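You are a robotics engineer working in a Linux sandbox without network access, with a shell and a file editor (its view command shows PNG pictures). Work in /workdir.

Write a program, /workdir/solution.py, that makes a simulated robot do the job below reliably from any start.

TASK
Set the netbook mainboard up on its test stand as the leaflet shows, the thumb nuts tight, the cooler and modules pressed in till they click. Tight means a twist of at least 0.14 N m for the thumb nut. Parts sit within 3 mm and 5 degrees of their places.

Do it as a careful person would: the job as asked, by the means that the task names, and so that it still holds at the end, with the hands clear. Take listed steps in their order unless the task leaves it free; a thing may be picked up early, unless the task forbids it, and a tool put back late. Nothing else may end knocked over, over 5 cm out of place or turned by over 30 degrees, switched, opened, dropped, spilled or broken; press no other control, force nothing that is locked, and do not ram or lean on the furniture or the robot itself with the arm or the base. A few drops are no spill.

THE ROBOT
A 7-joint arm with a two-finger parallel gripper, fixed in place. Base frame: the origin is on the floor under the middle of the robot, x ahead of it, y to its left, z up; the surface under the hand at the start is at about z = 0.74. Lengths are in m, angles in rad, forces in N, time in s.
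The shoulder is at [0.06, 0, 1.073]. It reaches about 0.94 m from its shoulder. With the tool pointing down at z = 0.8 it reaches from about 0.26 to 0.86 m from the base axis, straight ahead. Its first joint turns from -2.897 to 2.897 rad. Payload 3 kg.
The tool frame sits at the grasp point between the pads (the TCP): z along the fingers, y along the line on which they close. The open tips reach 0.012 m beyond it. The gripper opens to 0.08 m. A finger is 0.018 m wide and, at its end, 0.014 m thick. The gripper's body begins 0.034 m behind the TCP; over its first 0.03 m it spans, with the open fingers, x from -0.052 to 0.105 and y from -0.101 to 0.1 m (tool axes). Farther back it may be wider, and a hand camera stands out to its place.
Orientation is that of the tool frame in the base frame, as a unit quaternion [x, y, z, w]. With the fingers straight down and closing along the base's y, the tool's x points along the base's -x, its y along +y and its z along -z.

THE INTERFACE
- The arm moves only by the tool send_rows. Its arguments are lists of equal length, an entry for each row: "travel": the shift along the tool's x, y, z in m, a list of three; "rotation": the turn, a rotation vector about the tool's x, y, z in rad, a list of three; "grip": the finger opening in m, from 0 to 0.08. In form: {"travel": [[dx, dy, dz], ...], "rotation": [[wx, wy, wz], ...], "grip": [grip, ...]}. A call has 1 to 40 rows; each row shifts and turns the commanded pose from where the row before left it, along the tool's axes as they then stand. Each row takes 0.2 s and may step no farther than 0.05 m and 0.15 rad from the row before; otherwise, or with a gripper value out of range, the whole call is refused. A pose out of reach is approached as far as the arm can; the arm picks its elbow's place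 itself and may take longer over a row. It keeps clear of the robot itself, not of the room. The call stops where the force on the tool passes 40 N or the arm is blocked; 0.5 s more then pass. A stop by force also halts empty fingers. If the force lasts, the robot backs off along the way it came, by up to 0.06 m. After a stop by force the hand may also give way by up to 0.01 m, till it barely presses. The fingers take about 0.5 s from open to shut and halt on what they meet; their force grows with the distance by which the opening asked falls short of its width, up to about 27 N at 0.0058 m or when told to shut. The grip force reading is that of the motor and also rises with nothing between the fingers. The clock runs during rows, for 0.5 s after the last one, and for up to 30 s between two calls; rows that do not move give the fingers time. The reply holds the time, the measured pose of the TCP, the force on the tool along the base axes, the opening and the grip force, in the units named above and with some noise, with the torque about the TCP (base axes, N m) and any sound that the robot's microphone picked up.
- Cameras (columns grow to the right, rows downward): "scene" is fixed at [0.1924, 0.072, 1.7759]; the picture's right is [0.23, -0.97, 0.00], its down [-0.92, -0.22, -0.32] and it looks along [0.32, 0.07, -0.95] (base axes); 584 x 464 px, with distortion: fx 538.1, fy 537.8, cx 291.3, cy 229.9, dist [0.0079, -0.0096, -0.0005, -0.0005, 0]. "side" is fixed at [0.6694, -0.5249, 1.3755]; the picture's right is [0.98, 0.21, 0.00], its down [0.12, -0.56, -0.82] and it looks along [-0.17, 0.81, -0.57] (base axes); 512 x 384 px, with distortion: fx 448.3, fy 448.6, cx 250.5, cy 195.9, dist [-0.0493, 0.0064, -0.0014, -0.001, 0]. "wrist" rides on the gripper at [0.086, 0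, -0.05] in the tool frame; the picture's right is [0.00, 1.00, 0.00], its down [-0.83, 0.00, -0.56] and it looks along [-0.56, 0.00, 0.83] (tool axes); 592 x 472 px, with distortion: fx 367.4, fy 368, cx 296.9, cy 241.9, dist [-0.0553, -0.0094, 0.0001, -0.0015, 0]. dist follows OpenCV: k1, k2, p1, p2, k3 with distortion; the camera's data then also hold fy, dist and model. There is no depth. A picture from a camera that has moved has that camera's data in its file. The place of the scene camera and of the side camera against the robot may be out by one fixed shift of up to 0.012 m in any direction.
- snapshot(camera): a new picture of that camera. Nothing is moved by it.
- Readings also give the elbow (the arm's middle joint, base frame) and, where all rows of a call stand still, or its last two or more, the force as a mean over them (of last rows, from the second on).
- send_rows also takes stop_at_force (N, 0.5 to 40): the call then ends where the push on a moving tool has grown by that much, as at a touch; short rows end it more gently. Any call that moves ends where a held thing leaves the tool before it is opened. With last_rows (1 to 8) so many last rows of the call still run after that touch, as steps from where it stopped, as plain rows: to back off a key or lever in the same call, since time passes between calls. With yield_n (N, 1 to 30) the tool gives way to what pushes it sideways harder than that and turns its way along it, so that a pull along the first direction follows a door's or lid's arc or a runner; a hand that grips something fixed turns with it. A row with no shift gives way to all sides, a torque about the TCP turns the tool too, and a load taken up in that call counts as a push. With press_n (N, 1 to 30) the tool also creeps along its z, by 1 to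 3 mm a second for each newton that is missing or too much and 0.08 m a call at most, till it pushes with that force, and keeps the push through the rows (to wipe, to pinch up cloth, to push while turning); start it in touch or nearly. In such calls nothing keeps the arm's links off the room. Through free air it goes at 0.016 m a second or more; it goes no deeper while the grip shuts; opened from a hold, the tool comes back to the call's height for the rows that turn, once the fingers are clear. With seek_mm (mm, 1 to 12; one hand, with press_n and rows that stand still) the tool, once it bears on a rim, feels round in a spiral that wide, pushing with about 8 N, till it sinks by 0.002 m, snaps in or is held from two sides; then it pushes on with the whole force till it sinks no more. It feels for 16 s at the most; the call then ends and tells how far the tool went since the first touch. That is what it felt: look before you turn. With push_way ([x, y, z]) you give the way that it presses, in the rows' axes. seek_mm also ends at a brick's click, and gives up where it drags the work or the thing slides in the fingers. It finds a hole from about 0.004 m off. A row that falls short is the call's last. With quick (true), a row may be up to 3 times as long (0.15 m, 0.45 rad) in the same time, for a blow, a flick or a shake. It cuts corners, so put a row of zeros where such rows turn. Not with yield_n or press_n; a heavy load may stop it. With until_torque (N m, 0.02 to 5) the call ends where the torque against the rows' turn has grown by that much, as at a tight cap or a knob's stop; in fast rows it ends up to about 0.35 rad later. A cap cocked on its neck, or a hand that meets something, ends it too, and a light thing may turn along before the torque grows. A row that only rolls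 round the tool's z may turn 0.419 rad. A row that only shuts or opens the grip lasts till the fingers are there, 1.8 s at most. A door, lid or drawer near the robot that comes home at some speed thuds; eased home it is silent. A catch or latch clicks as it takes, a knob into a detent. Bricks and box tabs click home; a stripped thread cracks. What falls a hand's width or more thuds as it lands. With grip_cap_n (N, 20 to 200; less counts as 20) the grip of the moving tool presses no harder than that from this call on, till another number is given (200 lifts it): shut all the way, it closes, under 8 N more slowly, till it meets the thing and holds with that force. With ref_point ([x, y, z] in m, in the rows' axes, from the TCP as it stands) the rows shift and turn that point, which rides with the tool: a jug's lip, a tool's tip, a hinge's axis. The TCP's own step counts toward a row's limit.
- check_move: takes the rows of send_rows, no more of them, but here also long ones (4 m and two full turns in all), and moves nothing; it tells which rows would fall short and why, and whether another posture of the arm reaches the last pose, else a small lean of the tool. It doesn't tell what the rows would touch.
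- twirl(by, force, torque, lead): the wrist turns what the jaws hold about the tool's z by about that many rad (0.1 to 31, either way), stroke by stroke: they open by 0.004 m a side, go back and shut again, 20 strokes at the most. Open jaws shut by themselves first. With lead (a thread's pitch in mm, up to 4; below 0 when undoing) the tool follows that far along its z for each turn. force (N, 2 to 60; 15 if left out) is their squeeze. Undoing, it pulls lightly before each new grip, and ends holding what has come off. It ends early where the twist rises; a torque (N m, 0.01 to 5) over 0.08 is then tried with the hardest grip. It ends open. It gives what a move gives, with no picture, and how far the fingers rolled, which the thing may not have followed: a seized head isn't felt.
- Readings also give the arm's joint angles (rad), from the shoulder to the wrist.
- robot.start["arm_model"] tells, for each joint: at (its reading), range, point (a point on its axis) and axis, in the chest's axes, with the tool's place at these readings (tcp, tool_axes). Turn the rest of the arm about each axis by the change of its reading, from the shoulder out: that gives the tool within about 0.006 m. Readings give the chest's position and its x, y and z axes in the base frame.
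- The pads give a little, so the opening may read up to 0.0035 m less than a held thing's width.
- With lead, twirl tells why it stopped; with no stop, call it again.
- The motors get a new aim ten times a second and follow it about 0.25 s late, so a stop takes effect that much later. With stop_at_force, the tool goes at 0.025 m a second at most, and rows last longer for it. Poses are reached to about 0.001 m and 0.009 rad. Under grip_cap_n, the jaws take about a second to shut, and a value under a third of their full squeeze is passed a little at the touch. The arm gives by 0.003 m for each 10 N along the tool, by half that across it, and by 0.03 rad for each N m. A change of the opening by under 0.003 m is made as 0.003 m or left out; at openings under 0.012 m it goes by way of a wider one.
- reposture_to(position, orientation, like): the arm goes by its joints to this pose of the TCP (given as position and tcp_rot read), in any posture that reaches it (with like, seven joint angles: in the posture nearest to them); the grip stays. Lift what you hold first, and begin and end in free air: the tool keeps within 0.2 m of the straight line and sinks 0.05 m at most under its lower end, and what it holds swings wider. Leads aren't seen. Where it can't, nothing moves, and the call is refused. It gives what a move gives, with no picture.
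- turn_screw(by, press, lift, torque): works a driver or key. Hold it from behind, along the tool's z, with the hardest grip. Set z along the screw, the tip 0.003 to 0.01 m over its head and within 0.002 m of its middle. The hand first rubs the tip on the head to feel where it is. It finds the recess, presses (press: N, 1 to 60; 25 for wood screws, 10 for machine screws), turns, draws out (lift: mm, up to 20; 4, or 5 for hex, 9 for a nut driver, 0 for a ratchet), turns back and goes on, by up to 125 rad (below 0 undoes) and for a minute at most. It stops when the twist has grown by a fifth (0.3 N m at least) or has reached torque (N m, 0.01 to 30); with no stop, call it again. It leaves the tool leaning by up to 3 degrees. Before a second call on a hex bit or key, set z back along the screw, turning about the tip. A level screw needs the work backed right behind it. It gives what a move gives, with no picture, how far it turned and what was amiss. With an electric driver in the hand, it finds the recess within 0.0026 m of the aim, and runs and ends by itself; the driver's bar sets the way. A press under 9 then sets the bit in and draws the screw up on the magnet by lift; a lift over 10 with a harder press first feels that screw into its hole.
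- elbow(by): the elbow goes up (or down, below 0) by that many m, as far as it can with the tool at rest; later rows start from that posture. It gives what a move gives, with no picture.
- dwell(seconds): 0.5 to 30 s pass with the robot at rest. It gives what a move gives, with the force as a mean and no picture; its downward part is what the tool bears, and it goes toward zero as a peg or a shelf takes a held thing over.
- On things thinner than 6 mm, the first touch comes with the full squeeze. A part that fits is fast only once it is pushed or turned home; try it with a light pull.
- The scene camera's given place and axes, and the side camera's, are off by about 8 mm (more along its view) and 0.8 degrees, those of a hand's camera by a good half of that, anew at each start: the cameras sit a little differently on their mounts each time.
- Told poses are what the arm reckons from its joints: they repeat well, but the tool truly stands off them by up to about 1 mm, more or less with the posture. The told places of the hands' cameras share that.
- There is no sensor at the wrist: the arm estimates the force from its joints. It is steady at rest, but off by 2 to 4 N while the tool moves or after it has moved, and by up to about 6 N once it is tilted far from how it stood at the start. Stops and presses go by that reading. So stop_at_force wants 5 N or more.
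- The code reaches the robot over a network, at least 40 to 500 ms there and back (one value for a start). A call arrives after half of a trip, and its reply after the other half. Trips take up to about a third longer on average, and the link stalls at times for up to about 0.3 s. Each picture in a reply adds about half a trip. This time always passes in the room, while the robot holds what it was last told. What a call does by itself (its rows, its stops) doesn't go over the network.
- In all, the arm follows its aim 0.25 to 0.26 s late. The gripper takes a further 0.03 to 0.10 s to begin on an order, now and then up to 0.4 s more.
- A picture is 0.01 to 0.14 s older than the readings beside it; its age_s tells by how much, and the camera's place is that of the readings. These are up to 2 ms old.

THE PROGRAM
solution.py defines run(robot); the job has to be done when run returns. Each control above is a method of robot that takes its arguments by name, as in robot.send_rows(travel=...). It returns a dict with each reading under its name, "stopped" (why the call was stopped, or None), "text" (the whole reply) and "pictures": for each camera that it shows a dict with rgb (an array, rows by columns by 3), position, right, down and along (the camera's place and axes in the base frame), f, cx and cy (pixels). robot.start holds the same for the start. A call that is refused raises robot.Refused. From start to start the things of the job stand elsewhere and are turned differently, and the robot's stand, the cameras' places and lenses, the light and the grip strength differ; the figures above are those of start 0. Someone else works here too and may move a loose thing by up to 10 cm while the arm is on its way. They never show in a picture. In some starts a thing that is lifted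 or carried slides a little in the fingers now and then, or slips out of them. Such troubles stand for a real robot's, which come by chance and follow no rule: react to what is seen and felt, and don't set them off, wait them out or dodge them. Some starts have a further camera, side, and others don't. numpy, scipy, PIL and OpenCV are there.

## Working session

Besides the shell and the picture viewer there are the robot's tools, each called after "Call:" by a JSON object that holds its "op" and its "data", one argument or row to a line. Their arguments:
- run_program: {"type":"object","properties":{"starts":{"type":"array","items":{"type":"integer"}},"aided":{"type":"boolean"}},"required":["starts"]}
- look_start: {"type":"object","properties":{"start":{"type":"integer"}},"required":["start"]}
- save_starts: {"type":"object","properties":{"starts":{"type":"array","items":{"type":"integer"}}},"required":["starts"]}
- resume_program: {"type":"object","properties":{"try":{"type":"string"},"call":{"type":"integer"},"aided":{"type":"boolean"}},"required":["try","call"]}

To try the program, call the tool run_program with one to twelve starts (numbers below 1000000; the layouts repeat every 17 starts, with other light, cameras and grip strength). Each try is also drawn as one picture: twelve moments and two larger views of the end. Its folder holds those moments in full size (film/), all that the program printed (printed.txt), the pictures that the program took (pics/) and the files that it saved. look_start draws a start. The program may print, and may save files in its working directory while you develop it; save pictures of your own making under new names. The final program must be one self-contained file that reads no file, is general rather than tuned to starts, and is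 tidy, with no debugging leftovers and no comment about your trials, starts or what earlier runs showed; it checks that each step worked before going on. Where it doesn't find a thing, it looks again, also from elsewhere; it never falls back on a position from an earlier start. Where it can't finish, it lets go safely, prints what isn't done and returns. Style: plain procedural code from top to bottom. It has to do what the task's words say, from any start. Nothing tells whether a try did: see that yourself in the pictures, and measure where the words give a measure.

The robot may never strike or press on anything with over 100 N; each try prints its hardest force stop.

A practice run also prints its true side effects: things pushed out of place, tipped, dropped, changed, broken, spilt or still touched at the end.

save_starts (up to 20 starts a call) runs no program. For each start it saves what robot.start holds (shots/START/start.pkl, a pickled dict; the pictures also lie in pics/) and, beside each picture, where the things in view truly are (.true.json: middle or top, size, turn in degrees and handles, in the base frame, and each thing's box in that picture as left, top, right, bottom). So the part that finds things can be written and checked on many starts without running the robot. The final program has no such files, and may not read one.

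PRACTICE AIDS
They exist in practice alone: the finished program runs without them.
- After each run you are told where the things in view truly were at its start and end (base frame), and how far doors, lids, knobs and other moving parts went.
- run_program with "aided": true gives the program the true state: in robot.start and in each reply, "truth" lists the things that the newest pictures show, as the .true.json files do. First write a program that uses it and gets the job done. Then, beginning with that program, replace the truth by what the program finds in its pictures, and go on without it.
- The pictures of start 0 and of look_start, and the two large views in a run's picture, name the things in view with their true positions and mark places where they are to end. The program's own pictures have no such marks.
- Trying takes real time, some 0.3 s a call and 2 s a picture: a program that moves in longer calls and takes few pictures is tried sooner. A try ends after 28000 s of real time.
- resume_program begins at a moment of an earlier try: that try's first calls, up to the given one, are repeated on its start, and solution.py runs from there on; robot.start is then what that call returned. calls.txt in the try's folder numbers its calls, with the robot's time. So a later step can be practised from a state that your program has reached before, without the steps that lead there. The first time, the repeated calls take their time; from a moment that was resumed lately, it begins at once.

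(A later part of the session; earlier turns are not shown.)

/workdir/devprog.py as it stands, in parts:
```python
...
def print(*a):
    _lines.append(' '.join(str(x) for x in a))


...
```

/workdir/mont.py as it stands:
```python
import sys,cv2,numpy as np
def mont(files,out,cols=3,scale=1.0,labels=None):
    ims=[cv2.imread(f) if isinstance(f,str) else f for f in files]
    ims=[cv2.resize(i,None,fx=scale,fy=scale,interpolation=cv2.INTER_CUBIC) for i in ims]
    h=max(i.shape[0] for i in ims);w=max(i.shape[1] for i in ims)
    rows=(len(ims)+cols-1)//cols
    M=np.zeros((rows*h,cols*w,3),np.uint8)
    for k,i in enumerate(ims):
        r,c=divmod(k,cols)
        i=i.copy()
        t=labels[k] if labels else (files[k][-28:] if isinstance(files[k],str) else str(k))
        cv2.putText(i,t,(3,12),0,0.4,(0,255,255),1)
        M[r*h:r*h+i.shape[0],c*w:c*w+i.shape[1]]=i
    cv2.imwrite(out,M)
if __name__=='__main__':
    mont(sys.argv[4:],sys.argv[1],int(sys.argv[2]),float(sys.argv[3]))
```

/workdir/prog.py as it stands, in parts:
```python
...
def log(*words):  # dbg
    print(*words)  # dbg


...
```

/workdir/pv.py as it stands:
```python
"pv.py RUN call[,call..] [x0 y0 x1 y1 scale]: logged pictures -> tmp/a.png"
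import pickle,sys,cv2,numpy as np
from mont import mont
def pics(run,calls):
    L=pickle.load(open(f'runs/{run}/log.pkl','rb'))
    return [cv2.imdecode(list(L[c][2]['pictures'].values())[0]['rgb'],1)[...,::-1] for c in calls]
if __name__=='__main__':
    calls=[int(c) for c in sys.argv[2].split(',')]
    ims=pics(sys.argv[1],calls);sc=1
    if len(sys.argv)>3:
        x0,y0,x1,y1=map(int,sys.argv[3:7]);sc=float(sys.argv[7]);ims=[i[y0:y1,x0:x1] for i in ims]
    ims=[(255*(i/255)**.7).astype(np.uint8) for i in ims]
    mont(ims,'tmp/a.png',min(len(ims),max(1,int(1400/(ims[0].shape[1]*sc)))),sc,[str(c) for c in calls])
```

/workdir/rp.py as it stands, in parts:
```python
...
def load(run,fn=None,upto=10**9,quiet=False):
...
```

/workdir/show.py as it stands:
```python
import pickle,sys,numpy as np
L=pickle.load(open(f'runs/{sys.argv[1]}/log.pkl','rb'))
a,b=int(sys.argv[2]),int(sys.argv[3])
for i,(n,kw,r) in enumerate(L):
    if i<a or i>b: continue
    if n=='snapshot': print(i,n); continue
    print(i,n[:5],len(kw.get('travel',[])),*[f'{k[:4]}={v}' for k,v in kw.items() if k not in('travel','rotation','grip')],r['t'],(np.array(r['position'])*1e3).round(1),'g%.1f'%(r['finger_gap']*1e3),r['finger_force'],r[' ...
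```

Call:
{"op": "run_program", "data": {
  "starts": [68,72,76,77,79,82,83,84,74,78,69,70],
  "aided": true
}}

```text
start 68: the program ran to its end; ended at 1868 s after 865 calls; force stops 0; side effects: none; picture: runs/031_start68/film.png
truly, at the start (base frame, m): nylon spacer middle [0.455, 0.442, 0.746], turned -36.0 degrees; nylon spacer middle [0.324, 0.21, 0.746], turned -6.0 degrees; nylon spacer middle [0.439, 0.067, 0.746], turned -104.0 degrees; nylon spacer middle [0.639, 0.295, 0.746], turned -164.0 degrees; netbook mainboard middle [0.296, 0.436, 0.769], turned -11.0 degrees; thumb nut middle [0.387, 0.205, 0.746], turned 34.0 degrees; thumb nut middle [0.675, -0.025, 0.746], turned -30.0 degrees; thumb nut middle [0.258, 0.234, 0.746], turned -161.0 degrees; thumb nut middle [0.63, -0.039, 0.746], turned 70.0 degrees; copper heat sink middle [0.839, 0.192, 0.751], turned 75.0 degrees; clip-on fan middle [0.676, 0.065, 0.747], turned -149.0 degrees; memory module middle [0.64, 0.198, 0.759], turned -126.0 degrees; memory module middle [0.619, 0.168, 0.759], turned -126.0 degrees; drive card middle [0.577, 0.153, 0.765], turned -36.0 degrees; radio card middle [0.619, 0.123, 0.759], turned -36.0 degrees; fault code display middle [0.556, 0.124, 0.761], turned -36.0 degrees
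truly, at the end (base frame, m): nylon spacer middle [0.475, 0.384, 0.754], turned -81.0 degrees; nylon spacer middle [0.416, 0.325, 0.754], turned 5.0 degrees; nylon spacer middle [0.509, 0.232, 0.754], turned -125.0 degrees; nylon spacer middle [0.568, 0.291, 0.754], turned -148.0 degrees; netbook mainboard middle [0.492, 0.308, 0.766], turned -45.0 degrees; thumb nut middle [0.568, 0.291, 0.768], turned -43.0 degrees; thumb nut middle [0.415, 0.325, 0.768], turned -32.0 degrees; thumb nut middle [0.474, 0.384, 0.768], turned 92.0 degrees; thumb nut middle [0.508, 0.231, 0.768], turned 66.0 degrees; copper heat sink middle [0.475, 0.325, 0.775], turned 134.0 degrees; clip-on fan middle [0.475, 0.325, 0.788], turned -135.0 degrees; memory module middle [0.525, 0.291, 0.777], turned -46.0 degrees; memory module middle [0.51, 0.306, 0.777], turned -46.0 degrees; drive card middle [0.505, 0.354, 0.783], turned -45.0 degrees; radio card middle [0.444, 0.294, 0.777], turned -45.0 degrees; fault code display middle [0.476, 0.259, 0.779], turned -46.0 degrees
The mainboard is set up.
The mainboard is set up.

start 72: the program ran to its end; ended at 1680 s after 842 calls; force stops 0; side effects: none; picture: runs/031_start72/film.png
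truly, at the start (base frame, m): nylon spacer middle [0.438, 0.524, 0.746], turned 52.0 degrees; nylon spacer middle [0.351, 0.257, 0.746], turned 128.0 degrees; nylon spacer middle [0.438, 0.105, 0.746], turned 4.0 degrees; nylon spacer middle [0.389, 0.245, 0.746], turned 16.0 degrees; netbook mainboard middle [0.262, 0.507, 0.769], turned -66.0 degrees; thumb nut middle [0.507, -0.017, 0.746], turned -144.0 degrees; thumb nut middle [0.541, 0.02, 0.746], turned -168.0 degrees; thumb nut middle [0.555, -0.034, 0.746], turned 174.0 degrees; thumb nut middle [0.536, 0.236, 0.746], turned 175.0 degrees; copper heat sink middle [0.51, 0.088, 0.751], turned -5.0 degrees; clip-on fan middle [0.379, 0.156, 0.747], turned -101.0 degrees; memory module middle [0.669, 0.22, 0.759], turned -137.0 degrees; memory module middle [0.643, 0.195, 0.759], turned -137.0 degrees; drive card middle [0.598, 0.189, 0.765], turned -47.0 degrees; radio card middle [0.634, 0.151, 0.759], turned -47.0 degrees; fault code display middle [0.572, 0.164, 0.761], turned -47.0 degrees
truly, at the end (base frame, m): nylon spacer middle [0.439, 0.419, 0.754], turned 42.0 degrees; nylon spacer middle [0.473, 0.267, 0.754], turned 85.0 degrees; nylon spacer middle [0.38, 0.36, 0.754], turned 80.0 degrees; nylon spacer middle [0.533, 0.326, 0.754], turned 31.0 degrees; netbook mainboard middle [0.457, 0.343, 0.766], turned -45.0 degrees; thumb nut middle [0.473, 0.267, 0.768], turned -108.0 degrees; thumb nut middle [0.439, 0.419, 0.768], turned -103.0 degrees; thumb nut middle [0.38, 0.36, 0.768], turned 168.0 degrees; thumb nut middle [0.532, 0.326, 0.768], turned 165.0 degrees; copper heat sink middle [0.44, 0.36, 0.775], turned -45.0 degrees; clip-on fan middle [0.44, 0.36, 0.788], turned -45.0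 degrees; memory module middle [0.49, 0.327, 0.777], turned -45.0 degrees; memory module middle [0.475, 0.342, 0.777], turned -45.0 degrees; drive card middle [0.47, 0.39, 0.783], turned -45.0 degrees; radio card middle [0.409, 0.329, 0.777], turned -45.0 degrees; fault code display middle [0.442, 0.294, 0.779], turned -45.0 degrees
Trying again: the nut is not between the fingers.
The mainboard is set up.
The mainboard is set up.

start 76: the program ran to its end; ended at 1668 s after 811 calls; force stops 0; side effects: none; picture: runs/031_start76/film.png
truly, at the start (base frame, m): nylon spacer middle [0.356, 0.368, 0.746], turned 50.0 degrees; nylon spacer middle [0.339, 0.409, 0.746], turned -89.0 degrees; nylon spacer middle [0.174, 0.521, 0.746], turned 163.0 degrees; nylon spacer middle [0.409, 0.481, 0.746], turned -108.0 degrees; netbook mainboard middle [0.315, 0.54, 0.769], turned -39.0 degrees; thumb nut middle [0.429, 0.147, 0.746], turned -169.0 degrees; thumb nut middle [0.575, 0.089, 0.746], turned -43.0 degrees; thumb nut middle [0.564, 0.011, 0.746], turned -21.0 degrees; thumb nut middle [0.43, 0.272, 0.746], turned 137.0 degrees; copper heat sink middle [0.623, 0.032, 0.751], turned -84.0 degrees; clip-on fan middle [0.511, 0.168, 0.747], turned -18.0 degrees; memory module middle [0.694, 0.301, 0.759], turned -135.0 degrees; memory module middle [0.668, 0.275, 0.759], turned -135.0 degrees; drive card middle [0.624, 0.267, 0.765], turned -45.0 degrees; radio card middle [0.66, 0.231, 0.759], turned -45.0 degrees; fault code display middle [0.598, 0.242, 0.761], turned -45.0 degrees
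truly, at the end (base frame, m): nylon spacer middle [0.508, 0.301, 0.754], turned 48.0 degrees; nylon spacer middle [0.475, 0.454, 0.754], turned -149.0 degrees; nylon spacer middle [0.415, 0.395, 0.754], turned 167.0 degrees; nylon spacer middle [0.568, 0.361, 0.754], turned -137.0 degrees; netbook mainboard middle [0.492, 0.379, 0.766], turned -45.0 degrees; thumb nut middle [0.474, 0.455, 0.768], turned -61.0 degrees; thumb nut middle [0.508, 0.302, 0.768], turned -75.0 degrees; thumb nut middle [0.415, 0.395, 0.768], turned -36.0 degrees; thumb nut middle [0.568, 0.361, 0.768], turned 110.0 degrees; copper heat sink middle [0.475, 0.396, 0.775], turned -45.0 degrees; clip-on fan middle [0.475, 0.396, 0.788], turned 45.0 degrees; memory module middle [0.525, 0.362, 0.777], turned -45.0 degrees; memory module middle [0.511, 0.377, 0.777], turned -45.0 degrees; drive card middle [0.505, 0.425, 0.783], turned -46.0 degrees; radio card middle [0.444, 0.364, 0.777], turned -45.0 degrees; fault code display middle [0.477, 0.33, 0.779], turned -45.0 degrees
The mainboard is set up.
The mainboard is set up.

start 77: the program ran to its end; ended at 1959 s after 876 calls; force stops 0; side effects: none; picture: runs/031_start77/film.png
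truly, at the start (base frame, m): nylon spacer middle [0.501, 0.47, 0.746], turned -92.0 degrees; nylon spacer middle [0.337, 0.308, 0.746], turned -50.0 degrees; nylon spacer middle [0.431, 0.384, 0.746], turned 130.0 degrees; nylon spacer middle [0.463, 0.29, 0.746], turned -33.0 degrees; netbook mainboard middle [0.44, 0.564, 0.769], turned -38.0 degrees; thumb nut middle [0.422, 0.201, 0.746], turned 10.0 degrees; thumb nut middle [0.749, 0.333, 0.746], turned 154.0 degrees; thumb nut middle [0.881, 0.302, 0.746], turned -138.0 degrees; thumb nut middle [0.476, 0.247, 0.746], turned -21.0 degrees; copper heat sink middle [0.619, 0.111, 0.751], turned -159.0 degrees; clip-on fan middle [0.84, 0.138, 0.747], turned -80.0 degrees; memory module middle [0.779, 0.249, 0.759], turned -130.0 degrees; memory module middle [0.756, 0.221, 0.759], turned -130.0 degrees; drive card middle [0.712, 0.209, 0.765], turned -40.0 degrees; radio card middle [0.752, 0.176, 0.759], turned -40.0 degrees; fault code display middle [0.689, 0.181, 0.761], turned -40.0 degrees
truly, at the end (base frame, m): nylon spacer middle [0.581, 0.42, 0.754], turned -62.0 degrees; nylon spacer middle [0.522, 0.36, 0.754], turned -41.0 degrees; nylon spacer middle [0.615, 0.267, 0.754], turned 70.0 degrees; nylon spacer middle [0.674, 0.326, 0.754], turned -48.0 degrees; netbook mainboard middle [0.598, 0.343, 0.766], turned -45.0 degrees; thumb nut middle [0.614, 0.267, 0.768], turned -53.0 degrees; thumb nut middle [0.674, 0.326, 0.768], turned 109.0 degrees; thumb nut middle [0.521, 0.36, 0.768], turned 166.0 degrees; thumb nut middle [0.581, 0.419, 0.768], turned 31.0 degrees; copper heat sink middle [0.581, 0.36, 0.775], turned 135.0 degrees; clip-on fan middle [0.581, 0.36, 0.788], turned -45.0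 degrees; memory module middle [0.631, 0.327, 0.777], turned -45.0 degrees; memory module middle [0.617, 0.341, 0.777], turned -45.0 degrees; drive card middle [0.611, 0.39, 0.783], turned -45.0 degrees; radio card middle [0.55, 0.329, 0.777], turned -45.0 degrees; fault code display middle [0.583, 0.294, 0.779], turned -45.0 degrees
The mainboard is set up.
The mainboard is set up.

start 79: the program ran to its end; ended at 1869 s after 918 calls; force stops 0; side effects: none; picture: runs/031_start79/film.png
truly, at the start (base frame, m): nylon spacer middle [0.313, 0.569, 0.746], turned -87.0 degrees; nylon spacer middle [0.354, 0.456, 0.746], turned -111.0 degrees; nylon spacer middle [0.626, 0.532, 0.746], turned -122.0 degrees; nylon spacer middle [0.325, 0.416, 0.746], turned 54.0 degrees; netbook mainboard middle [0.436, 0.631, 0.769], turned -57.0 degrees; thumb nut middle [0.429, 0.396, 0.746], turned 18.0 degrees; thumb nut middle [0.628, 0.094, 0.746], turned 98.0 degrees; thumb nut middle [0.515, 0.259, 0.746], turned -14.0 degrees; thumb nut middle [0.831, 0.31, 0.746], turned 146.0 degrees; copper heat sink middle [0.754, 0.206, 0.751], turned -52.0 degrees; clip-on fan middle [0.459, 0.229, 0.747], turned -135.0 degrees; memory module middle [0.722, 0.334, 0.759], turned -130.0 degrees; memory module middle [0.698, 0.307, 0.759], turned -130.0 degrees; drive card middle [0.654, 0.295, 0.765], turned -40.0 degrees; radio card middle [0.694, 0.262, 0.759], turned -40.0 degrees; fault code display middle [0.631, 0.268, 0.761], turned -40.0 degrees
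truly, at the end (base frame, m): nylon spacer middle [0.486, 0.467, 0.754], turned -61.0 degrees; nylon spacer middle [0.545, 0.526, 0.754], turned -127.0 degrees; nylon spacer middle [0.639, 0.433, 0.754], turned -130.0 degrees; nylon spacer middle [0.579, 0.373, 0.754], turned 6.0 degrees; netbook mainboard middle [0.563, 0.449, 0.766], turned -45.0 degrees; thumb nut middle [0.545, 0.525, 0.768], turned 43.0 degrees; thumb nut middle [0.486, 0.466, 0.768], turned 97.0 degrees; thumb nut middle [0.639, 0.432, 0.768], turned -47.0 degrees; thumb nut middle [0.579, 0.373, 0.768], turned 145.0 degrees; copper heat sink middle [0.546, 0.466, 0.775], turned -45.0 degrees; clip-on fan middle [0.546, 0.466, 0.788], turned -135.0 degrees; memory module middle [0.596, 0.432, 0.777], turned -45.0 degrees; memory module middle [0.581, 0.447, 0.777], turned -45.0 degrees; drive card middle [0.576, 0.496, 0.783], turned -45.0 degrees; radio card middle [0.514, 0.435, 0.777], turned -46.0 degrees; fault code display middle [0.547, 0.4, 0.779], turned -45.0 degrees
Trying again: the board slipped out of the fingers.
The mainboard is set up.
The mainboard is set up.

start 82: the program ran to its end; ended at 2463 s after 1110 calls; force stops 0; side effects: none; picture: runs/031_start82/film.png
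truly, at the start (base frame, m): nylon spacer middle [0.281, 0.362, 0.746], turned -36.0 degrees; nylon spacer middle [0.134, 0.363, 0.746], turned -63.0 degrees; nylon spacer middle [0.594, 0.329, 0.746], turned 59.0 degrees; nylon spacer middle [0.28, 0.251, 0.746], turned -156.0 degrees; netbook mainboard middle [0.294, 0.495, 0.769], turned -43.0 degrees; thumb nut middle [0.349, 0.232, 0.746], turned 22.0 degrees; thumb nut middle [0.403, 0.161, 0.746], turned 35.0 degrees; thumb nut middle [0.505, 0.017, 0.746], turned 105.0 degrees; thumb nut middle [0.564, 0.018, 0.746], turned 22.0 degrees; copper heat sink middle [0.58, -0.076, 0.751], turned 140.0 degrees; clip-on fan middle [0.691, 0.124, 0.747], turned 120.0 degrees; memory module middle [0.631, 0.213, 0.759], turned -136.0 degrees; memory module middle [0.605, 0.188, 0.759], turned -136.0 degrees; drive card middle [0.56, 0.181, 0.765], turned -46.0 degrees; radio card middle [0.596, 0.144, 0.759], turned -46.0 degrees; fault code display middle [0.534, 0.157, 0.761], turned -46.0 degrees
truly, at the end (base frame, m): nylon spacer middle [0.475, 0.384, 0.754], turned -53.0 degrees; nylon spacer middle [0.568, 0.291, 0.754], turned 50.0 degrees; nylon spacer middle [0.509, 0.231, 0.754], turned 143.0 degrees; netbook mainboard middle [0.492, 0.308, 0.766], turned -46.0 degrees; thumb nut middle [0.474, 0.384, 0.768], turned 83.0 degrees; thumb nut middle [0.568, 0.291, 0.768], turned 28.0 degrees; thumb nut middle [0.508, 0.231, 0.768], turned 93.0 degrees; thumb nut middle [0.415, 0.325, 0.768], turned 10.0 degrees; copper heat sink middle [0.475, 0.325, 0.775], turned 135.0 degrees; clip-on fan middle [0.475, 0.325, 0.788], turned 135.0 degrees; memory module middle [0.631, 0.214, 0.759], turned -136.0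 degrees; memory module middle [0.51, 0.305, 0.779], turned -46.0 degrees; drive card middle [0.559, 0.181, 0.765], turned -46.0 degrees; radio card middle [0.595, 0.144, 0.759], turned -46.0 degrees; fault code display middle [0.533, 0.156, 0.761], turned -46.0 degrees; boot stick middle [0.571, 0.12, 0.767], turned -136.0 degrees
Trying again: the fingers missed the memory module.
Trying again: the fingers missed the memory module.
Trying again: the fingers missed the memory module.
Trying again: the fingers missed the memory module.
Trying again: the fingers missed the memory module.
Not finished: the memory module would not go on. Still to be fitted: memory module, memory module, drive card, radio card, fault display, boot stick, 
Not finished: the memory module would not go on. Still to be fitted: memory module, memory module, drive card, radio card, fault display, boot stick, clock battery.

start 83: the program ran to its end; ended at 1725 s after 862 calls; force stops 0; side effects: none; picture: runs/031_start83/film.png
truly, at the start (base frame, m): nylon spacer middle [0.418, 0.109, 0.746], turned -49.0 degrees; nylon spacer middle [0.358, 0.087, 0.746], turned -84.0 degrees; nylon spacer middle [0.491, 0.085, 0.746], turned -167.0 degrees; nylon spacer middle [0.447, 0.167, 0.746], turned -65.0 degrees; netbook mainboard middle [0.543, 0.198, 0.769], turned -90.0 degrees; thumb nut middle [0.295, -0.273, 0.746], turned -142.0 degrees; thumb nut middle [0.391, -0.048, 0.746], turned 40.0 degrees; thumb nut middle [0.287, -0.004, 0.746], turned 50.0 degrees; thumb nut middle [0.319, -0.051, 0.746], turned -151.0 degrees; copper heat sink middle [0.506, -0.327, 0.751], turned -126.0 degrees; clip-on fan middle [0.367, -0.331, 0.747], turned 83.0 degrees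; memory module middle [0.532, -0.192, 0.759], turned -177.0 degrees; memory module middle [0.496, -0.194, 0.759], turned -177.0 degrees; drive card middle [0.457, -0.171, 0.765], turned -87.0 degrees; radio card middle [0.46, -0.222, 0.759], turned -87.0 degrees; fault code display middle [0.421, -0.173, 0.761], turned -87.0 degrees
truly, at the end (base frame, m): nylon spacer middle [0.557, 0.036, 0.754], turned -68.0 degrees; nylon spacer middle [0.474, -0.096, 0.754], turned -101.0 degrees; nylon spacer middle [0.558, -0.096, 0.754], turned 96.0 degrees; nylon spacer middle [0.473, 0.036, 0.754], turned -95.0 degrees; netbook mainboard middle [0.515, -0.03, 0.766], turned -90.0 degrees; thumb nut middle [0.473, 0.036, 0.768], turned -144.0 degrees; thumb nut middle [0.557, -0.096, 0.768], turned -21.0 degrees; thumb nut middle [0.473, -0.096, 0.768], turned 25.0 degrees; thumb nut middle [0.557, 0.036, 0.768], turned -41.0 degrees; copper heat sink middle [0.515, -0.006, 0.775], turned -90.0 degrees; clip-on fan middle [0.515, -0.006, 0.788], turned 89.0 degrees; memory module middle [0.527, -0.065, 0.777], turned -90.0 degrees; memory module middle [0.527, -0.044, 0.777], turned -90.0 degrees; drive card middle [0.557, -0.006, 0.783], turned -90.0 degrees; radio card middle [0.471, -0.006, 0.777], turned -90.0 degrees; fault code display middle [0.47, -0.054, 0.779], turned -90.0 degrees
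The mainboard is set up.
The mainboard is set up.

start 84: the program ran to its end; ended at 1835 s after 819 calls; force stops 0; side effects: none; picture: runs/031_start84/film.png
truly, at the start (base frame, m): nylon spacer middle [0.432, 0.479, 0.746], turned -111.0 degrees; nylon spacer middle [0.178, 0.381, 0.746], turned 144.0 degrees; nylon spacer middle [0.274, 0.338, 0.746], turned 145.0 degrees; nylon spacer middle [0.155, 0.467, 0.746], turned -18.0 degrees; netbook mainboard middle [0.33, 0.546, 0.769], turned -47.0 degrees; thumb nut middle [0.514, 0.5, 0.746], turned -11.0 degrees; thumb nut middle [0.364, 0.323, 0.746], turned 33.0 degrees; thumb nut middle [0.566, 0.148, 0.746], turned -59.0 degrees; thumb nut middle [0.405, 0.303, 0.746], turned 176.0 degrees; copper heat sink middle [0.464, 0.122, 0.751], turned 134.0 degrees; clip-on fan middle [0.655, 0.087, 0.747], turned 22.0 degrees; memory module middle [0.666, 0.318, 0.759], turned -133.0 degrees; memory module middle [0.642, 0.291, 0.759], turned -133.0 degrees; drive card middle [0.597, 0.281, 0.765], turned -43.0 degrees; radio card middle [0.636, 0.246, 0.759], turned -43.0 degrees; fault code display middle [0.573, 0.255, 0.761], turned -43.0 degrees
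truly, at the end (base frame, m): nylon spacer middle [0.568, 0.362, 0.754], turned -68.0 degrees; nylon spacer middle [0.508, 0.302, 0.754], turned 62.0 degrees; nylon spacer middle [0.475, 0.455, 0.754], turned 128.0 degrees; nylon spacer middle [0.415, 0.395, 0.754], turned -10.0 degrees; netbook mainboard middle [0.491, 0.378, 0.766], turned -46.0 degrees; thumb nut middle [0.568, 0.361, 0.768], turned -101.0 degrees; thumb nut middle [0.508, 0.302, 0.768], turned -2.0 degrees; thumb nut middle [0.415, 0.395, 0.768], turned -86.0 degrees; thumb nut middle [0.474, 0.455, 0.768], turned -125.0 degrees; copper heat sink middle [0.475, 0.395, 0.775], turned 134.0 degrees; clip-on fan middle [0.475, 0.395, 0.788], turned 44.0 degrees; memory module middle [0.524, 0.362, 0.777], turned -46.0 degrees; memory module middle [0.51, 0.377, 0.777], turned -46.0 degrees; drive card middle [0.505, 0.425, 0.783], turned -46.0 degrees; radio card middle [0.443, 0.365, 0.777], turned -46.0 degrees; fault code display middle [0.476, 0.33, 0.779], turned -46.0 degrees
The mainboard is set up.
The mainboard is set up.

start 74: the program ran to its end; ended at 2227 s after 1060 calls; force stops 0; side effects: none; picture: runs/031_start74/film.png
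truly, at the start (base frame, m): nylon spacer middle [0.296, 0.358, 0.746], turned -163.0 degrees; nylon spacer middle [0.464, 0.672, 0.746], turned 107.0 degrees; nylon spacer middle [0.363, 0.326, 0.746], turned 105.0 degrees; nylon spacer middle [0.647, 0.426, 0.746], turned 147.0 degrees; netbook mainboard middle [0.386, 0.514, 0.769], turned -73.0 degrees; thumb nut middle [0.883, 0.312, 0.746], turned -30.0 degrees; thumb nut middle [0.821, 0.232, 0.746], turned 127.0 degrees; thumb nut middle [0.452, 0.31, 0.746], turned -123.0 degrees; thumb nut middle [0.62, 0.058, 0.746], turned 119.0 degrees; copper heat sink middle [0.665, 0.014, 0.751], turned -158.0 degrees; clip-on fan middle [0.512, 0.233, 0.747], turned -99.0 degrees; memory module middle [0.74, 0.24, 0.759], turned -128.0 degrees; memory module middle [0.718, 0.212, 0.759], turned -128.0 degrees; drive card middle [0.674, 0.199, 0.765], turned -38.0 degrees; radio card middle [0.715, 0.167, 0.759], turned -38.0 degrees; fault code display middle [0.652, 0.171, 0.761], turned -38.0 degrees
truly, at the end (base frame, m): nylon spacer middle [0.58, 0.302, 0.754], turned 152.0 degrees; nylon spacer middle [0.486, 0.395, 0.754], turned 85.0 degrees; nylon spacer middle [0.545, 0.455, 0.754], turned 95.0 degrees; nylon spacer middle [0.639, 0.362, 0.754], turned 141.0 degrees; netbook mainboard middle [0.563, 0.378, 0.766], turned -45.0 degrees; thumb nut middle [0.486, 0.395, 0.768], turned 15.0 degrees; thumb nut middle [0.639, 0.361, 0.768], turned 124.0 degrees; thumb nut middle [0.545, 0.455, 0.768], turned 134.0 degrees; thumb nut middle [0.579, 0.302, 0.768], turned 124.0 degrees; copper heat sink middle [0.546, 0.395, 0.775], turned -45.0 degrees; clip-on fan middle [0.546, 0.395, 0.788], turned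 -45.0 degrees; memory module middle [0.596, 0.362, 0.777], turned -45.0 degrees; memory module middle [0.581, 0.377, 0.777], turned -45.0 degrees; drive card middle [0.576, 0.425, 0.783], turned -45.0 degrees; radio card middle [0.515, 0.364, 0.777], turned -45.0 degrees; fault code display middle [0.548, 0.33, 0.779], turned -45.0 degrees
Trying again: the nut is not between the fingers.
Trying again: the nut is not home.
The mainboard is set up.
The mainboard is set up.

start 78: the program ran to its end; ended at 2838 s after 1352 calls; force stops 0; side effects: none; picture: runs/031_start78/film.png
truly, at the start (base frame, m): nylon spacer middle [0.363, 0.635, 0.746], turned 156.0 degrees; nylon spacer middle [0.423, 0.616, 0.746], turned 74.0 degrees; nylon spacer middle [0.622, 0.327, 0.746], turned -111.0 degrees; nylon spacer middle [0.169, 0.533, 0.746], turned 41.0 degrees; netbook mainboard middle [0.329, 0.467, 0.769], turned -62.0 degrees; thumb nut middle [0.523, 0.253, 0.746], turned 111.0 degrees; thumb nut middle [0.695, 0.39, 0.746], turned -105.0 degrees; thumb nut middle [0.452, 0.206, 0.746], turned -109.0 degrees; thumb nut middle [0.477, 0.283, 0.746], turned -40.0 degrees; copper heat sink middle [0.834, 0.339, 0.751], turned 110.0 degrees; clip-on fan middle [0.601, 0.125, 0.747], turned 67.0 degrees; memory module middle [0.756, 0.32, 0.759], turned -137.0 degrees; memory module middle [0.73, 0.295, 0.759], turned -137.0 degrees; drive card middle [0.685, 0.288, 0.765], turned -47.0 degrees; radio card middle [0.721, 0.251, 0.759], turned -47.0 degrees; fault code display middle [0.659, 0.264, 0.761], turned -47.0 degrees
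truly, at the end (base frame, m): nylon spacer middle [0.544, 0.337, 0.754], turned 141.0 degrees; nylon spacer middle [0.51, 0.49, 0.754], turned 58.0 degrees; nylon spacer middle [0.604, 0.396, 0.754], turned -51.0 degrees; nylon spacer middle [0.451, 0.431, 0.754], turned 52.0 degrees; netbook mainboard middle [0.527, 0.414, 0.766], turned -45.0 degrees; thumb nut middle [0.544, 0.337, 0.768], turned 67.0 degrees; thumb nut middle [0.603, 0.397, 0.768], turned -151.0 degrees; thumb nut middle [0.45, 0.431, 0.768], turned -19.0 degrees; thumb nut middle [0.51, 0.49, 0.768], turned 46.0 degrees; copper heat sink middle [0.511, 0.431, 0.775], turned 135.0 degrees; clip-on fan middle [0.511, 0.431, 0.788], turned 135.0 degrees; memory module middle [0.561, 0.397, 0.777], turned -45.0 degrees; memory module middle [0.546, 0.412, 0.777], turned -46.0 degrees; drive card middle [0.54, 0.46, 0.783], turned -45.0 degrees; radio card middle [0.479, 0.4, 0.777], turned -45.0 degrees; fault code display middle [0.512, 0.365, 0.779], turned -45.0 degrees
Trying again: the clock battery is not where it was.
Trying again: the clock battery is not where it was.
Trying again: the clock battery is not where it was.
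Trying again: the clock battery is not where it was.
Trying again: the clock battery is not where it was.
Not finished: the clock battery would not go on. Still to be fitted: clock battery.
Not finished: the clock battery would not go on. Still to be fitted: clock battery.

start 69: the program ran to its end; ended at 2520 s after 1147 calls; force stops 0; side effects: none; picture: runs/031_start69/film.png
truly, at the start (base frame, m): nylon spacer middle [0.23, 0.382, 0.746], turned -150.0 degrees; nylon spacer middle [0.45, 0.494, 0.746], turned 152.0 degrees; nylon spacer middle [0.561, 0.391, 0.746], turned -26.0 degrees; nylon spacer middle [0.219, 0.428, 0.746], turned -114.0 degrees; netbook mainboard middle [0.371, 0.449, 0.769], turned -45.0 degrees; thumb nut middle [0.473, 0.384, 0.746], turned 45.0 degrees; thumb nut middle [0.462, 0.04, 0.746], turned -28.0 degrees; thumb nut middle [0.787, 0.048, 0.746], turned 144.0 degrees; thumb nut middle [0.904, 0.148, 0.746], turned 140.0 degrees; copper heat sink middle [0.576, 0.003, 0.751], turned 81.0 degrees; clip-on fan middle [0.638, -0.035, 0.747], turned 29.0 degrees; memory module middle [0.735, 0.166, 0.759], turned -131.0 degrees; memory module middle [0.712, 0.139, 0.759], turned -131.0 degrees; drive card middle [0.668, 0.128, 0.765], turned -41.0 degrees; radio card middle [0.707, 0.094, 0.759], turned -41.0 degrees; fault code display middle [0.644, 0.101, 0.761], turned -41.0 degrees
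truly, at the end (base frame, m): nylon spacer middle [0.451, 0.289, 0.754], turned 180.0 degrees; netbook mainboard middle [0.528, 0.272, 0.766], turned -45.0 degrees; thumb nut middle [0.603, 0.255, 0.768], turned 36.0 degrees; thumb nut middle [0.51, 0.349, 0.768], turned 45.0 degrees; thumb nut middle [0.544, 0.196, 0.768], turned 177.0 degrees; thumb nut middle [0.45, 0.289, 0.768], turned 7.0 degrees; copper heat sink middle [0.511, 0.289, 0.775], turned 135.0 degrees; clip-on fan middle [0.511, 0.289, 0.788], turned 45.0 degrees; memory module middle [0.561, 0.256, 0.777], turned -45.0 degrees; memory module middle [0.546, 0.271, 0.777], turned -45.0 degrees; drive card middle [0.541, 0.319, 0.783], turned -45.0 degrees; radio card middle [0.48, 0.258, 0.777], turned -45.0 degrees; fault code display middle [0.513, 0.224, 0.779], turned -45.0 degrees; boot stick middle [0.57, 0.23, 0.785], turned -45.0 degrees; clock battery middle [0.481, 0.319, 0.776], turned -45.0 degrees; board rest middle [0.371, 0.449, 0.751], turned -45.0 degrees
Trying again: the fault display slipped out of the fingers.
Trying again: the fingers missed the fault display.
Trying again: the fingers missed the fault display.
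Trying again: the fingers missed the fault display.
Trying again: the fingers missed the fault display.
The mainboard is set up.
The mainboard is set up.

start 70: the program ran to its end; ended at 2352 s after 1102 calls; force stops 0; side effects: none; picture: runs/031_start70/film.png
truly, at the start (base frame, m): nylon spacer middle [0.579, 0.645, 0.746], turned -56.0 degrees; nylon spacer middle [0.333, 0.305, 0.746], turned 55.0 degrees; nylon spacer middle [0.528, 0.133, 0.746], turned 63.0 degrees; nylon spacer middle [0.494, 0.582, 0.746], turned -89.0 degrees; netbook mainboard middle [0.406, 0.405, 0.769], turned -14.0 degrees; thumb nut middle [0.471, 0.267, 0.746], turned 169.0 degrees; thumb nut middle [0.687, 0.412, 0.746], turned -81.0 degrees; thumb nut middle [0.672, 0.081, 0.746], turned -98.0 degrees; thumb nut middle [0.567, 0.224, 0.746], turned 135.0 degrees; copper heat sink middle [0.709, 0.027, 0.751], turned -93.0 degrees; clip-on fan middle [0.608, 0.137, 0.747], turned 76.0 degrees; memory module middle [0.808, 0.233, 0.759], turned -134.0 degrees; memory module middle [0.783, 0.207, 0.759], turned -134.0 degrees; drive card middle [0.738, 0.198, 0.765], turned -44.0 degrees; radio card middle [0.776, 0.163, 0.759], turned -44.0 degrees; fault code display middle [0.714, 0.172, 0.761], turned -44.0 degrees
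truly, at the end (base frame, m): nylon spacer middle [0.522, 0.36, 0.754], turned 93.0 degrees; nylon spacer middle [0.614, 0.267, 0.754], turned -6.0 degrees; nylon spacer middle [0.674, 0.326, 0.754], turned 34.0 degrees; nylon spacer middle [0.581, 0.42, 0.754], turned -101.0 degrees; netbook mainboard middle [0.598, 0.343, 0.766], turned -46.0 degrees; thumb nut middle [0.581, 0.419, 0.768], turned 99.0 degrees; thumb nut middle [0.674, 0.326, 0.768], turned -157.0 degrees; thumb nut middle [0.521, 0.36, 0.768], turned -71.0 degrees; thumb nut middle [0.614, 0.267, 0.768], turned 107.0 degrees; copper heat sink middle [0.581, 0.36, 0.775], turned -46.0 degrees; clip-on fan middle [0.581, 0.36, 0.788], turned 134.0 degrees; memory module middle [0.631, 0.326, 0.777], turned -46.0 degrees; memory module middle [0.616, 0.341, 0.777], turned -46.0 degrees; drive card middle [0.611, 0.389, 0.783], turned -46.0 degrees; radio card middle [0.55, 0.329, 0.777], turned -46.0 degrees; fault code display middle [0.583, 0.294, 0.779], turned -46.0 degrees
Trying again: the heat sink did not go on.
Trying again: the heat sink did not go on.
Trying again: the heat sink slipped out of the fingers.
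The mainboard is set up.
The mainboard is set up.
```

```bash
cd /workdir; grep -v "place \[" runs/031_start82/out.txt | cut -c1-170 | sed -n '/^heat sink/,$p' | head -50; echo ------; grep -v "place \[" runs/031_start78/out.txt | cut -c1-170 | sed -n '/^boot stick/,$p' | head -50
```

```text
heat sink t 1613 call 703
  colour [3. 4. 0.] 0.63
  sight heat sink [ 0.3 -5.   0.   0.   0.   0.1] fit 0.64
  colour [0. 0. 0.] 0.58
  sight heat sink [-0.1  0.2  0.   0.   0.   0.1] fit 0.63
  grasp tilt 0.0 spin -0.55 open 52 direct True q [0.274, 0.384, -0.391, 2.299, 0.297, 0.501, 0.346]
  close [-0.2 -0.1  0.2  0.   0.   0.1] fit 0.49 0.37
  gap 39.8 20.8 [-0.1  0.   0.6]
  hold near [ 0.   0.4 -0.2  0.1  1.2  0.1] 488 far [ 0.  -0.2  1.2] 488  call 715
  lower err [-0.7 -0.8] end [-0.1  0.1  1.9] F [-1.4, 0.3, 2.0] True
  press -1.8 [-0.9, -0.8, 17.4] True
  height 0.1
  seated [-0.  -0.   0.   0.   0.   0.3] fit 0.63
fan t 1659 call 735
  colour [1. 1. 0.] 0.54
  sight fan [ 0.4 -0.2  0.   0.   0.  -0.2] fit 0.41
  grasp tilt 0.0 spin 0.33 open 57 direct True q [0.274, 0.607, -0.087, 1.852, 0.079, 0.686, -0.38]
  close [-0.1  0.2 -0.2  0.   0.   0.2] fit 0.36 0.34
  gap 44.4 19.2 [-1.   0.   1.2]
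  hold near [ 0.7  0.  -0.4  0.  -0.1  0.1] 347 far [ 0.9 -0.5 -0. ] 345  call 743
  lower err [-0.3 -0.1] end [-0.2 -0.3  1.7] F [-1.1, 3.9, 1.2] True
  press -1.1 [-3.7, -4.3, 18.5] True
  height 0.7
  seated [ 0.  -0.1  0.   0.   0.  -0.1] fit 0.34
memory module t 1700 call 763
  sight memory module [-0.6 -0.1  0.   0.   0.  -0.2] fit 0.46
  grasp tilt 0.0 spin 0.42 open 80 direct True q [0.346, 0.443, -0.016, 2.155, 0.07, 0.506, -0.489]
  close [ 0.  -0.7  0.1 -1.6  0.   0.1] fit 0.49 0.43
  gap 67.1 20.3 [-0.  -0.  -0.3]
Trying again: the memory module slipped out of the fingers.
  at call 770 [559.8 245.9 817.6]
    fit [574.1 205.6 751.2] lean 101 fit 0.37 sil 0.37 [(237, 101), (200, 75), (194, 75), (142, 105)]
memory module t 1755 call 789
  rescue lean 101 hand [-0.   0.   0.   0.8] [-8.   0.  12.6] [1. 0. 0.] 72.6 value -0.64 call 789
  down 22.289839334198746 [-0.2, 0.4, 0.0]
  gap 66.7 20.3 [-8.2  0.  13.2]
  deeper 0.49 [ 0.  -0.   0.4] [-1.8, 3.3, 1.6] call 796
  gap 66.9 20.8 [-0.2  0.   5.8]
  swing 0.11 [ 0. 54. -2.] [-0.2  0.   5.8] -1.57 call 800
  swung [1.3 0.9 1.3] [0.9, 6.3, -2.8] None
  faces [(100, array([-3.9,  3.6,  3.8])), (85, array([ -3.5,  -3. , -28.5]))] call 805
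  hold near [-0.6  0.4  0.3  0.   3.1  0.2] 225 far [-0.8 11.5 18.4] 243 SLID call 809
  lower err [-0.4  0.2] end [ 0.6  0.  -2. ] F [-0.3, 1.3, -0.4] False
  press -2.1 [-0.5, 2.0, -0.7] False
  height -4.0
  press -0.9 [-4.7, -1.7, 34.1] False
  seated [-0.2 -0.   0.   0.   0.  -1.1] fit 0.28
Trying again: the memory module is not home.
    fit [623.9 189.8 750.8] lean 94 fit 0.27 sil 0.32 [(152, 94), (148, 93), (133, 90), (103, 85)]
memory module t 1890 call 865
------
boot stick t 1868 call 870
  sight boot stick [-0.9 -2.2  0.   0.   0.   0.2] fit 0.49
  grasp tilt 0.0 spin 0.42 open 29 direct True q [0.356, 0.668, -0.023, 1.745, 0.059, 0.686, -0.466]
  close [ 0.3 -0.9  0.2 -4.6 -0.   0.4] fit 0.43 0.43
  gap 16.8 19.1 [-3.  -0.  -0.7]
  hold near [-0.1 -0.1  0.8  0.1 -1.9 -0. ] 185 far [ 2.1 -0.2 -4.1] 185  call 880
  lower err [-0.3  0.2] end [-0.3  0.1 10. ] F [0.0, -0.9, 0.0] True
  wiggle 8 [-0.3 -0.2 -1.7] [-2.2, -1.0, 2.2]
  press -9.6 [2.1, 0.3, 6.2] True
  height -0.9
  seated [-0.4 -0.5  0.   0.   0.   0.1] fit 0.33
clock battery t 1923 call 913
  sight clock battery [0.  0.8 0.  0.  0.  0.1] fit 0.55
  grasp tilt 0.0 spin 0.41 open 32 direct True q [0.579, 0.59, -0.234, 1.922, 0.264, 0.618, -0.59]
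  close [ 0.1  0.6 -0.1 -0.4  0.   0.2] fit 0.42 0.40
  gap 20.0 18.8 [0.3 0.  0.2]
  hold near [-1.3 -0.1  0.9 -3.6 -0.2 -0.1] 150 far [-2.2  1.4  0.7] 147  call 921
  lower err [0.3 0.2] end [0.4 0.5 4.5] F [-0.4, -1.9, 0.7] True
  wiggle 22 [-1.6 -0.4 -0.2] [1.1, -1.0, 4.8]
  press -1.2 [-4.2, 1.4, 33.4] False
  height 3.2
  press -2.0 [1.7, -1.3, -0.5] False
  seated [ 0.9  0.5  0.   0.   0.  -0. ] fit 0.15
Trying again: the clock battery is not home.
    fit [458.1 491.2 746.6] lean 67 fit 0.41 sil 0.65 [(82, 67), (82, 67), (9, 114), (9, 114)]
clock battery t 2059 call 1001
  rescue lean 67 hand [ 0.   0.  -0.  -1.6] [-8.  -0.   3.5] [-1.  0.  0.] 25.5 value -0.33 call 1001
  down 12.410657714731087 [1.4, -2.8, -0.4]
  gap 20.0 18.9 [-8.2 -0.   4.3]
  swing -1.03 [-24.  54.  -2.] [-8.2  0.   4.3] -1.16 call 1008
  swing -1.00 [-24.  54.  -2.] [-8.2  0.   4.3] -1.16 call 1012
  swing -1.00 [-24.  54.  -2.] [-8.2  0.   4.3] -1.16 call 1016
  set down tilt 0.55 [384.4 591.3 755.3] -0.2 [1.1, -2.3, 3.5]
    fit [375.3 599.1 742.2] lean 89 fit 0.42 sil 0.70 [(83, 89), (83, 89), (8, 81), (8, 81)]
  rescue lean 89 hand [ 0.   0.  -0.  -1.6] [-6.   0.   9.3] [-1.  0.  0.] 30.5 value -0.21 call 1041
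  down 12.310657714731065 [0.3, -1.0, 2.1]
  gap 20.0 18.4 [-6.4 -0.  10. ]
  swing 0.40 [-78.   0.  -2.] [-6.4 -0.  10. ] 1.56 call 1048
  swung [-0.   0.6  0.5] [-2.2, 1.3, -1.8] None
  faces [(27, array([-5.5,  6.8, -4.5])), (27, array([-5.5,  6.8, -4.5]))] call 1053
  hold near [-0.7  0.1 -2.   2.1  3.4 -0. ] 103 far [ 1.1 -3.4  3.7] 108  call 1057
  lower err [-0.1 -0.1] end [-0.4 -1.1 -1.1] F [0.1, 1.0, 0.3] False
  press -2.6 [-0.1, -0.2, 0.3] False
  height -3.7
  press -0.5 [-4.2, -3.4, 32.4] False
  seated [ 0.3 -0.4  0.   0.   0.  -0. ] fit 0.15
Trying again: the clock battery is not home.
    fit [486.7 455.2 775.4] lean 1 fit 0.36 sil 0.59 [(52, 1), (52, 1), (34, 172), (34, 172)]
clock battery t 2304 call 1115
  colour [0. 0. 0.] 0.45
```

```bash
cd /workdir && cat > tr.py <<'E'
"tr.py RUN name calls: truth of a thing at these calls, with the tool"
import pickle,sys,numpy as np
L=pickle.load(open(f'runs/{sys.argv[1]}/log.pkl','rb'))
for c in map(int,sys.argv[3].split(',')):
    print(c,L[c][0],L[c][2].get('position'),[(t['centre'],t['yaw'],t['tilt'],t['foot_top_z']) for t in L[c][2].get('truth',[]) if sys.argv[2] in t['name']])
E
python3 tr.py 031_start82 memory 788,805,809,845; python3 show.py 031_start82 796 812 | cut -c1-150; python3 show.py 031_start78 921 930 | cut -c1-150;  python3 show.py 031_start78 948 975 | cut -c1-150; python3 tr.py 031_start78 battery 916,921,1053,1057,1114
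python3 - <<'E'
from pv import *
ims=pics('031_start82',[805,809])+pics('031_start78',[921,1053,1057])
ims=[(255*(i[120:472,130:470]/255)**.7).astype(np.uint8) for i in ims]
mont(ims,'tmp/a.png',3,1.35,['805','809','921','1053','1057'])
E
```

```text
788 snapshot None [([0.631, 0.213, 0.759], -136.0, 3, [0.744, 0.774]), ([0.574, 0.207, 0.751], -53.0, 90, [0.749, 0.753])]
805 snapshot None [([0.631, 0.213, 0.759], -136.0, 3, [0.744, 0.774]), ([0.541, 0.354, 0.764], 45.0, 154, [0.75, 0.778])]
809 snapshot None [([0.631, 0.213, 0.759], -136.0, 3, [0.744, 0.774]), ([0.511, 0.306, 0.818], -46.0, 158, [0.803, 0.833])]
845 send_rows [0.5102, 0.3072, 0.8559] [([0.631, 0.213, 0.759], -136.0, 3, [0.744, 0.774]), ([0.51, 0.305, 0.779], -46.0, 178, [0.764, 0.795])]
796 send_ 1 1777.7 [504.9 226.7 789.8] g73.7 0.1 [-1.7, 3.2, 1.8]   
797 send_ 7 stop=8 1779.8 [512.6 234.  784. ] g73.7 0.0 [-1.4, 1.3, 0.7]   
798 send_ 1 1780.9 [512.6 234.1 784.1] g66.9 20.8 [-1.2, 1.3, 0.7]   
799 send_ 5 1782.6 [512.1 234.4 794.2] g66.9 20.8 [-0.7, 2.7, 0.5]   
800 send_ 15 1786.7 [552.4 366.  796.7] g67.1 18.8 [-1.5, 1.5, -1.7]   
801 send_ 17 stop=8 1790.8 [552.6 366.1 764.8] g67.1 18.8 [-1.2, 1.8, 1.3]   
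802 send_ 8 stop=8 1793.1 [542.  356.2 764.3] g67.1 18.8 [-1.7, 2.6, 0.1]   
803 send_ 20 stop=25 1797.8 [532.1 345.8 783.7] g67.1 19.4 [0.9, 6.3, -2.8]   
804 send_ 5 1799.5 [539.4 352.4 782.6] g67.1 19.3 [-2.5, 1.2, -1.5]   
805 snapshot
806 send_ 19 1804.9 [507.5 309.  837.6] g67.1 19.3 [-0.7, 2.6, -0.9]   
807 elbow 0 by=0.3 1806.1 [507.8 309.  837.5] g67.1 19.4 [0.6, 2.1, -2.7]   
808 send_ 1 1807.0 [508.  309.2 836.1] g67.1 19.4 [-1.3, 3.2, -0.5]   
809 snapshot
810 send_ 7 stop=8 1809.7 [504.1 312.3 816.1] g67.1 18.9 [-0.8, 2.0, -0.2]   
811 send_ 1 stop=7 1810.6 [503.7 312.5 814.3] g67.1 19.6 [-0.8, 2.8, 0.8]   
812 send_ 1 stop=7 1811.5 [503.9 312.3 813.4] g67.1 19.3 [-0.5, 2.3, -0.2]   
921 snapshot
922 send_ 12 stop=8 1946.3 [481.7 459.3 797.9] g20.0 19.3 [1.7, -1.9, 2.4]   
923 send_ 2 stop=7 1947.6 [482.3 459.4 795.9] g20.0 19.0 [1.5, -2.5, 0.8]   
924 send_ 1 stop=7 1948.6 [482.4 459.4 794.8] g20.0 19.7 [2.5, -2.9, 1.7]   
925 send_ 1 stop=7 1949.8 [482.9 459.8 792.8] g20.0 18.9 [1.7, -1.9, 1.8]   
926 send_ 1 stop=7 1950.8 [482.8 459.7 791.8] g20.0 19.3 [0.7, -1.3, 3.2]   
927 send_ 7 stop=7 1953.0 [482.9 460.  789.2] g20.0 19.3 [-0.4, -1.9, 0.7]  stopped in row 7: the force on the tool changed by as much a 
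928 send_ 1 1954.0 [483.  460.1 789.2] g20.0 19.1 [-0.8, -2.1, 3.3]   
929 send_ 1 1955.0 [482.5 459.7 789.2] g20.0 19.3 [-0.7, -1.0, 5.0]   
930 send_ 1 1956.0 [482.4 459.7 789.2] g20.0 19.3 [-0.6, -0.9, 4.8]   
948 send_ 1 1974.4 [482.  460.4 789.1] g20.0 18.7 [1.4, -3.2, 1.9]   
949 send_ 1 1975.4 [481.3 459.6 789. ] g20.0 18.3 [1.1, -1.0, 4.8]   
950 send_ 1 1976.5 [481.  458.7 789.1] g20.0 18.5 [-0.4, -0.4, 1.9]   
951 send_ 1 1977.5 [481.1 458.6 789.1] g20.0 30.9 [0.1, -0.8, 1.2]   
952 send_ 1 1978.5 [481.1 458.8 789.1] g20.0 31.5 [-0.2, -0.9, 3.4]   
953 send_ 1 1979.5 [481.1 458.8 789.1] g20.0 31.2 [-1.6, -2.6, 7.7]   
954 send_ 1 1980.5 [481.1 458.8 789.1] g20.0 30.9 [-2.2, -3.3, 9.8]   
955 send_ 1 1981.5 [481.1 458.8 789.1] g20.0 31.4 [-2.8, -4.0, 11.9]   
956 send_ 1 1982.5 [481.1 458.8 789.1] g20.0 31.6 [-2.7, -2.4, 13.1]   
957 send_ 1 1983.6 [481.1 458.8 789.1] g20.0 31.3 [-3.4, -3.0, 15.2]   
958 send_ 1 1984.6 [481.1 458.8 789. ] g20.0 31.1 [-2.4, -3.9, 18.4]   
959 send_ 1 1985.6 [481.  458.8 789. ] g20.0 31.3 [-2.4, -2.2, 19.9]   
960 send_ 1 1986.6 [481.  458.8 789. ] g20.0 30.9 [-3.1, -3.0, 22.2]   
961 send_ 1 1987.7 [481.  458.8 789. ] g20.0 31.2 [-3.7, -3.6, 24.1]   
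962 send_ 1 1988.7 [481.  458.8 789. ] g20.0 31.0 [-3.3, -4.5, 27.7]   
963 send_ 1 1989.7 [480.7 459.2 788.8] g20.0 31.2 [-4.3, -2.8, 29.1]   
964 send_ 1 1990.7 [480.2 459.6 788.6] g20.0 31.0 [-2.7, -2.0, 30.3]   
965 send_ 1 1991.7 [480.  459.8 788.5] g20.0 31.5 [-3.5, -1.4, 31.1]   
966 send_ 1 1992.8 [479.3 460.2 787.9] g20.0 31.0 [-4.2, 1.4, 33.4]   
967 send_ 1 1993.8 [479.1 459.8 788. ] g20.0 31.0 [2.0, 1.0, 0.8]   
968 send_ 1 1995.0 [479.2 459.3 787.2] g26.8 0.0 [1.4, -1.3, -1.3]   
969 send_ 7 1997.3 [479.5 459.6 842.3] g26.8 0.2 [1.0, -2.0, -1.9]   
970 send_ 1 1998.5 [479.4 459.6 842.6] g0.0 24.6 [1.4, -2.2, -1.1]   
971 send_ 2 1999.7 [482.6 459.8 832.4] g0.0 24.4 [2.1, -0.7, -0.2]   
972 send_ 2 2000.9 [482.4 460.  814.4] g0.0 24.5 [0.5, -1.9, -1.7]   
973 send_ 11 stop=7 2004.0 [482.1 459.5 800.4] g0.0 25.1 [1.2, -1.9, 0.3]   
974 send_ 1 2005.0 [482.  459.6 799.4] g0.0 24.9 [1.1, -0.7, -0.3]   
975 send_ 1 2006.0 [482.3 459.5 798.4] g0.0 25.2 [1.7, -1.3, -0.5]   
916 send_rows [0.6553, 0.2219, 0.7665] []
921 snapshot None []
1053 snapshot None []
1057 snapshot None []
1114 snapshot None []
```

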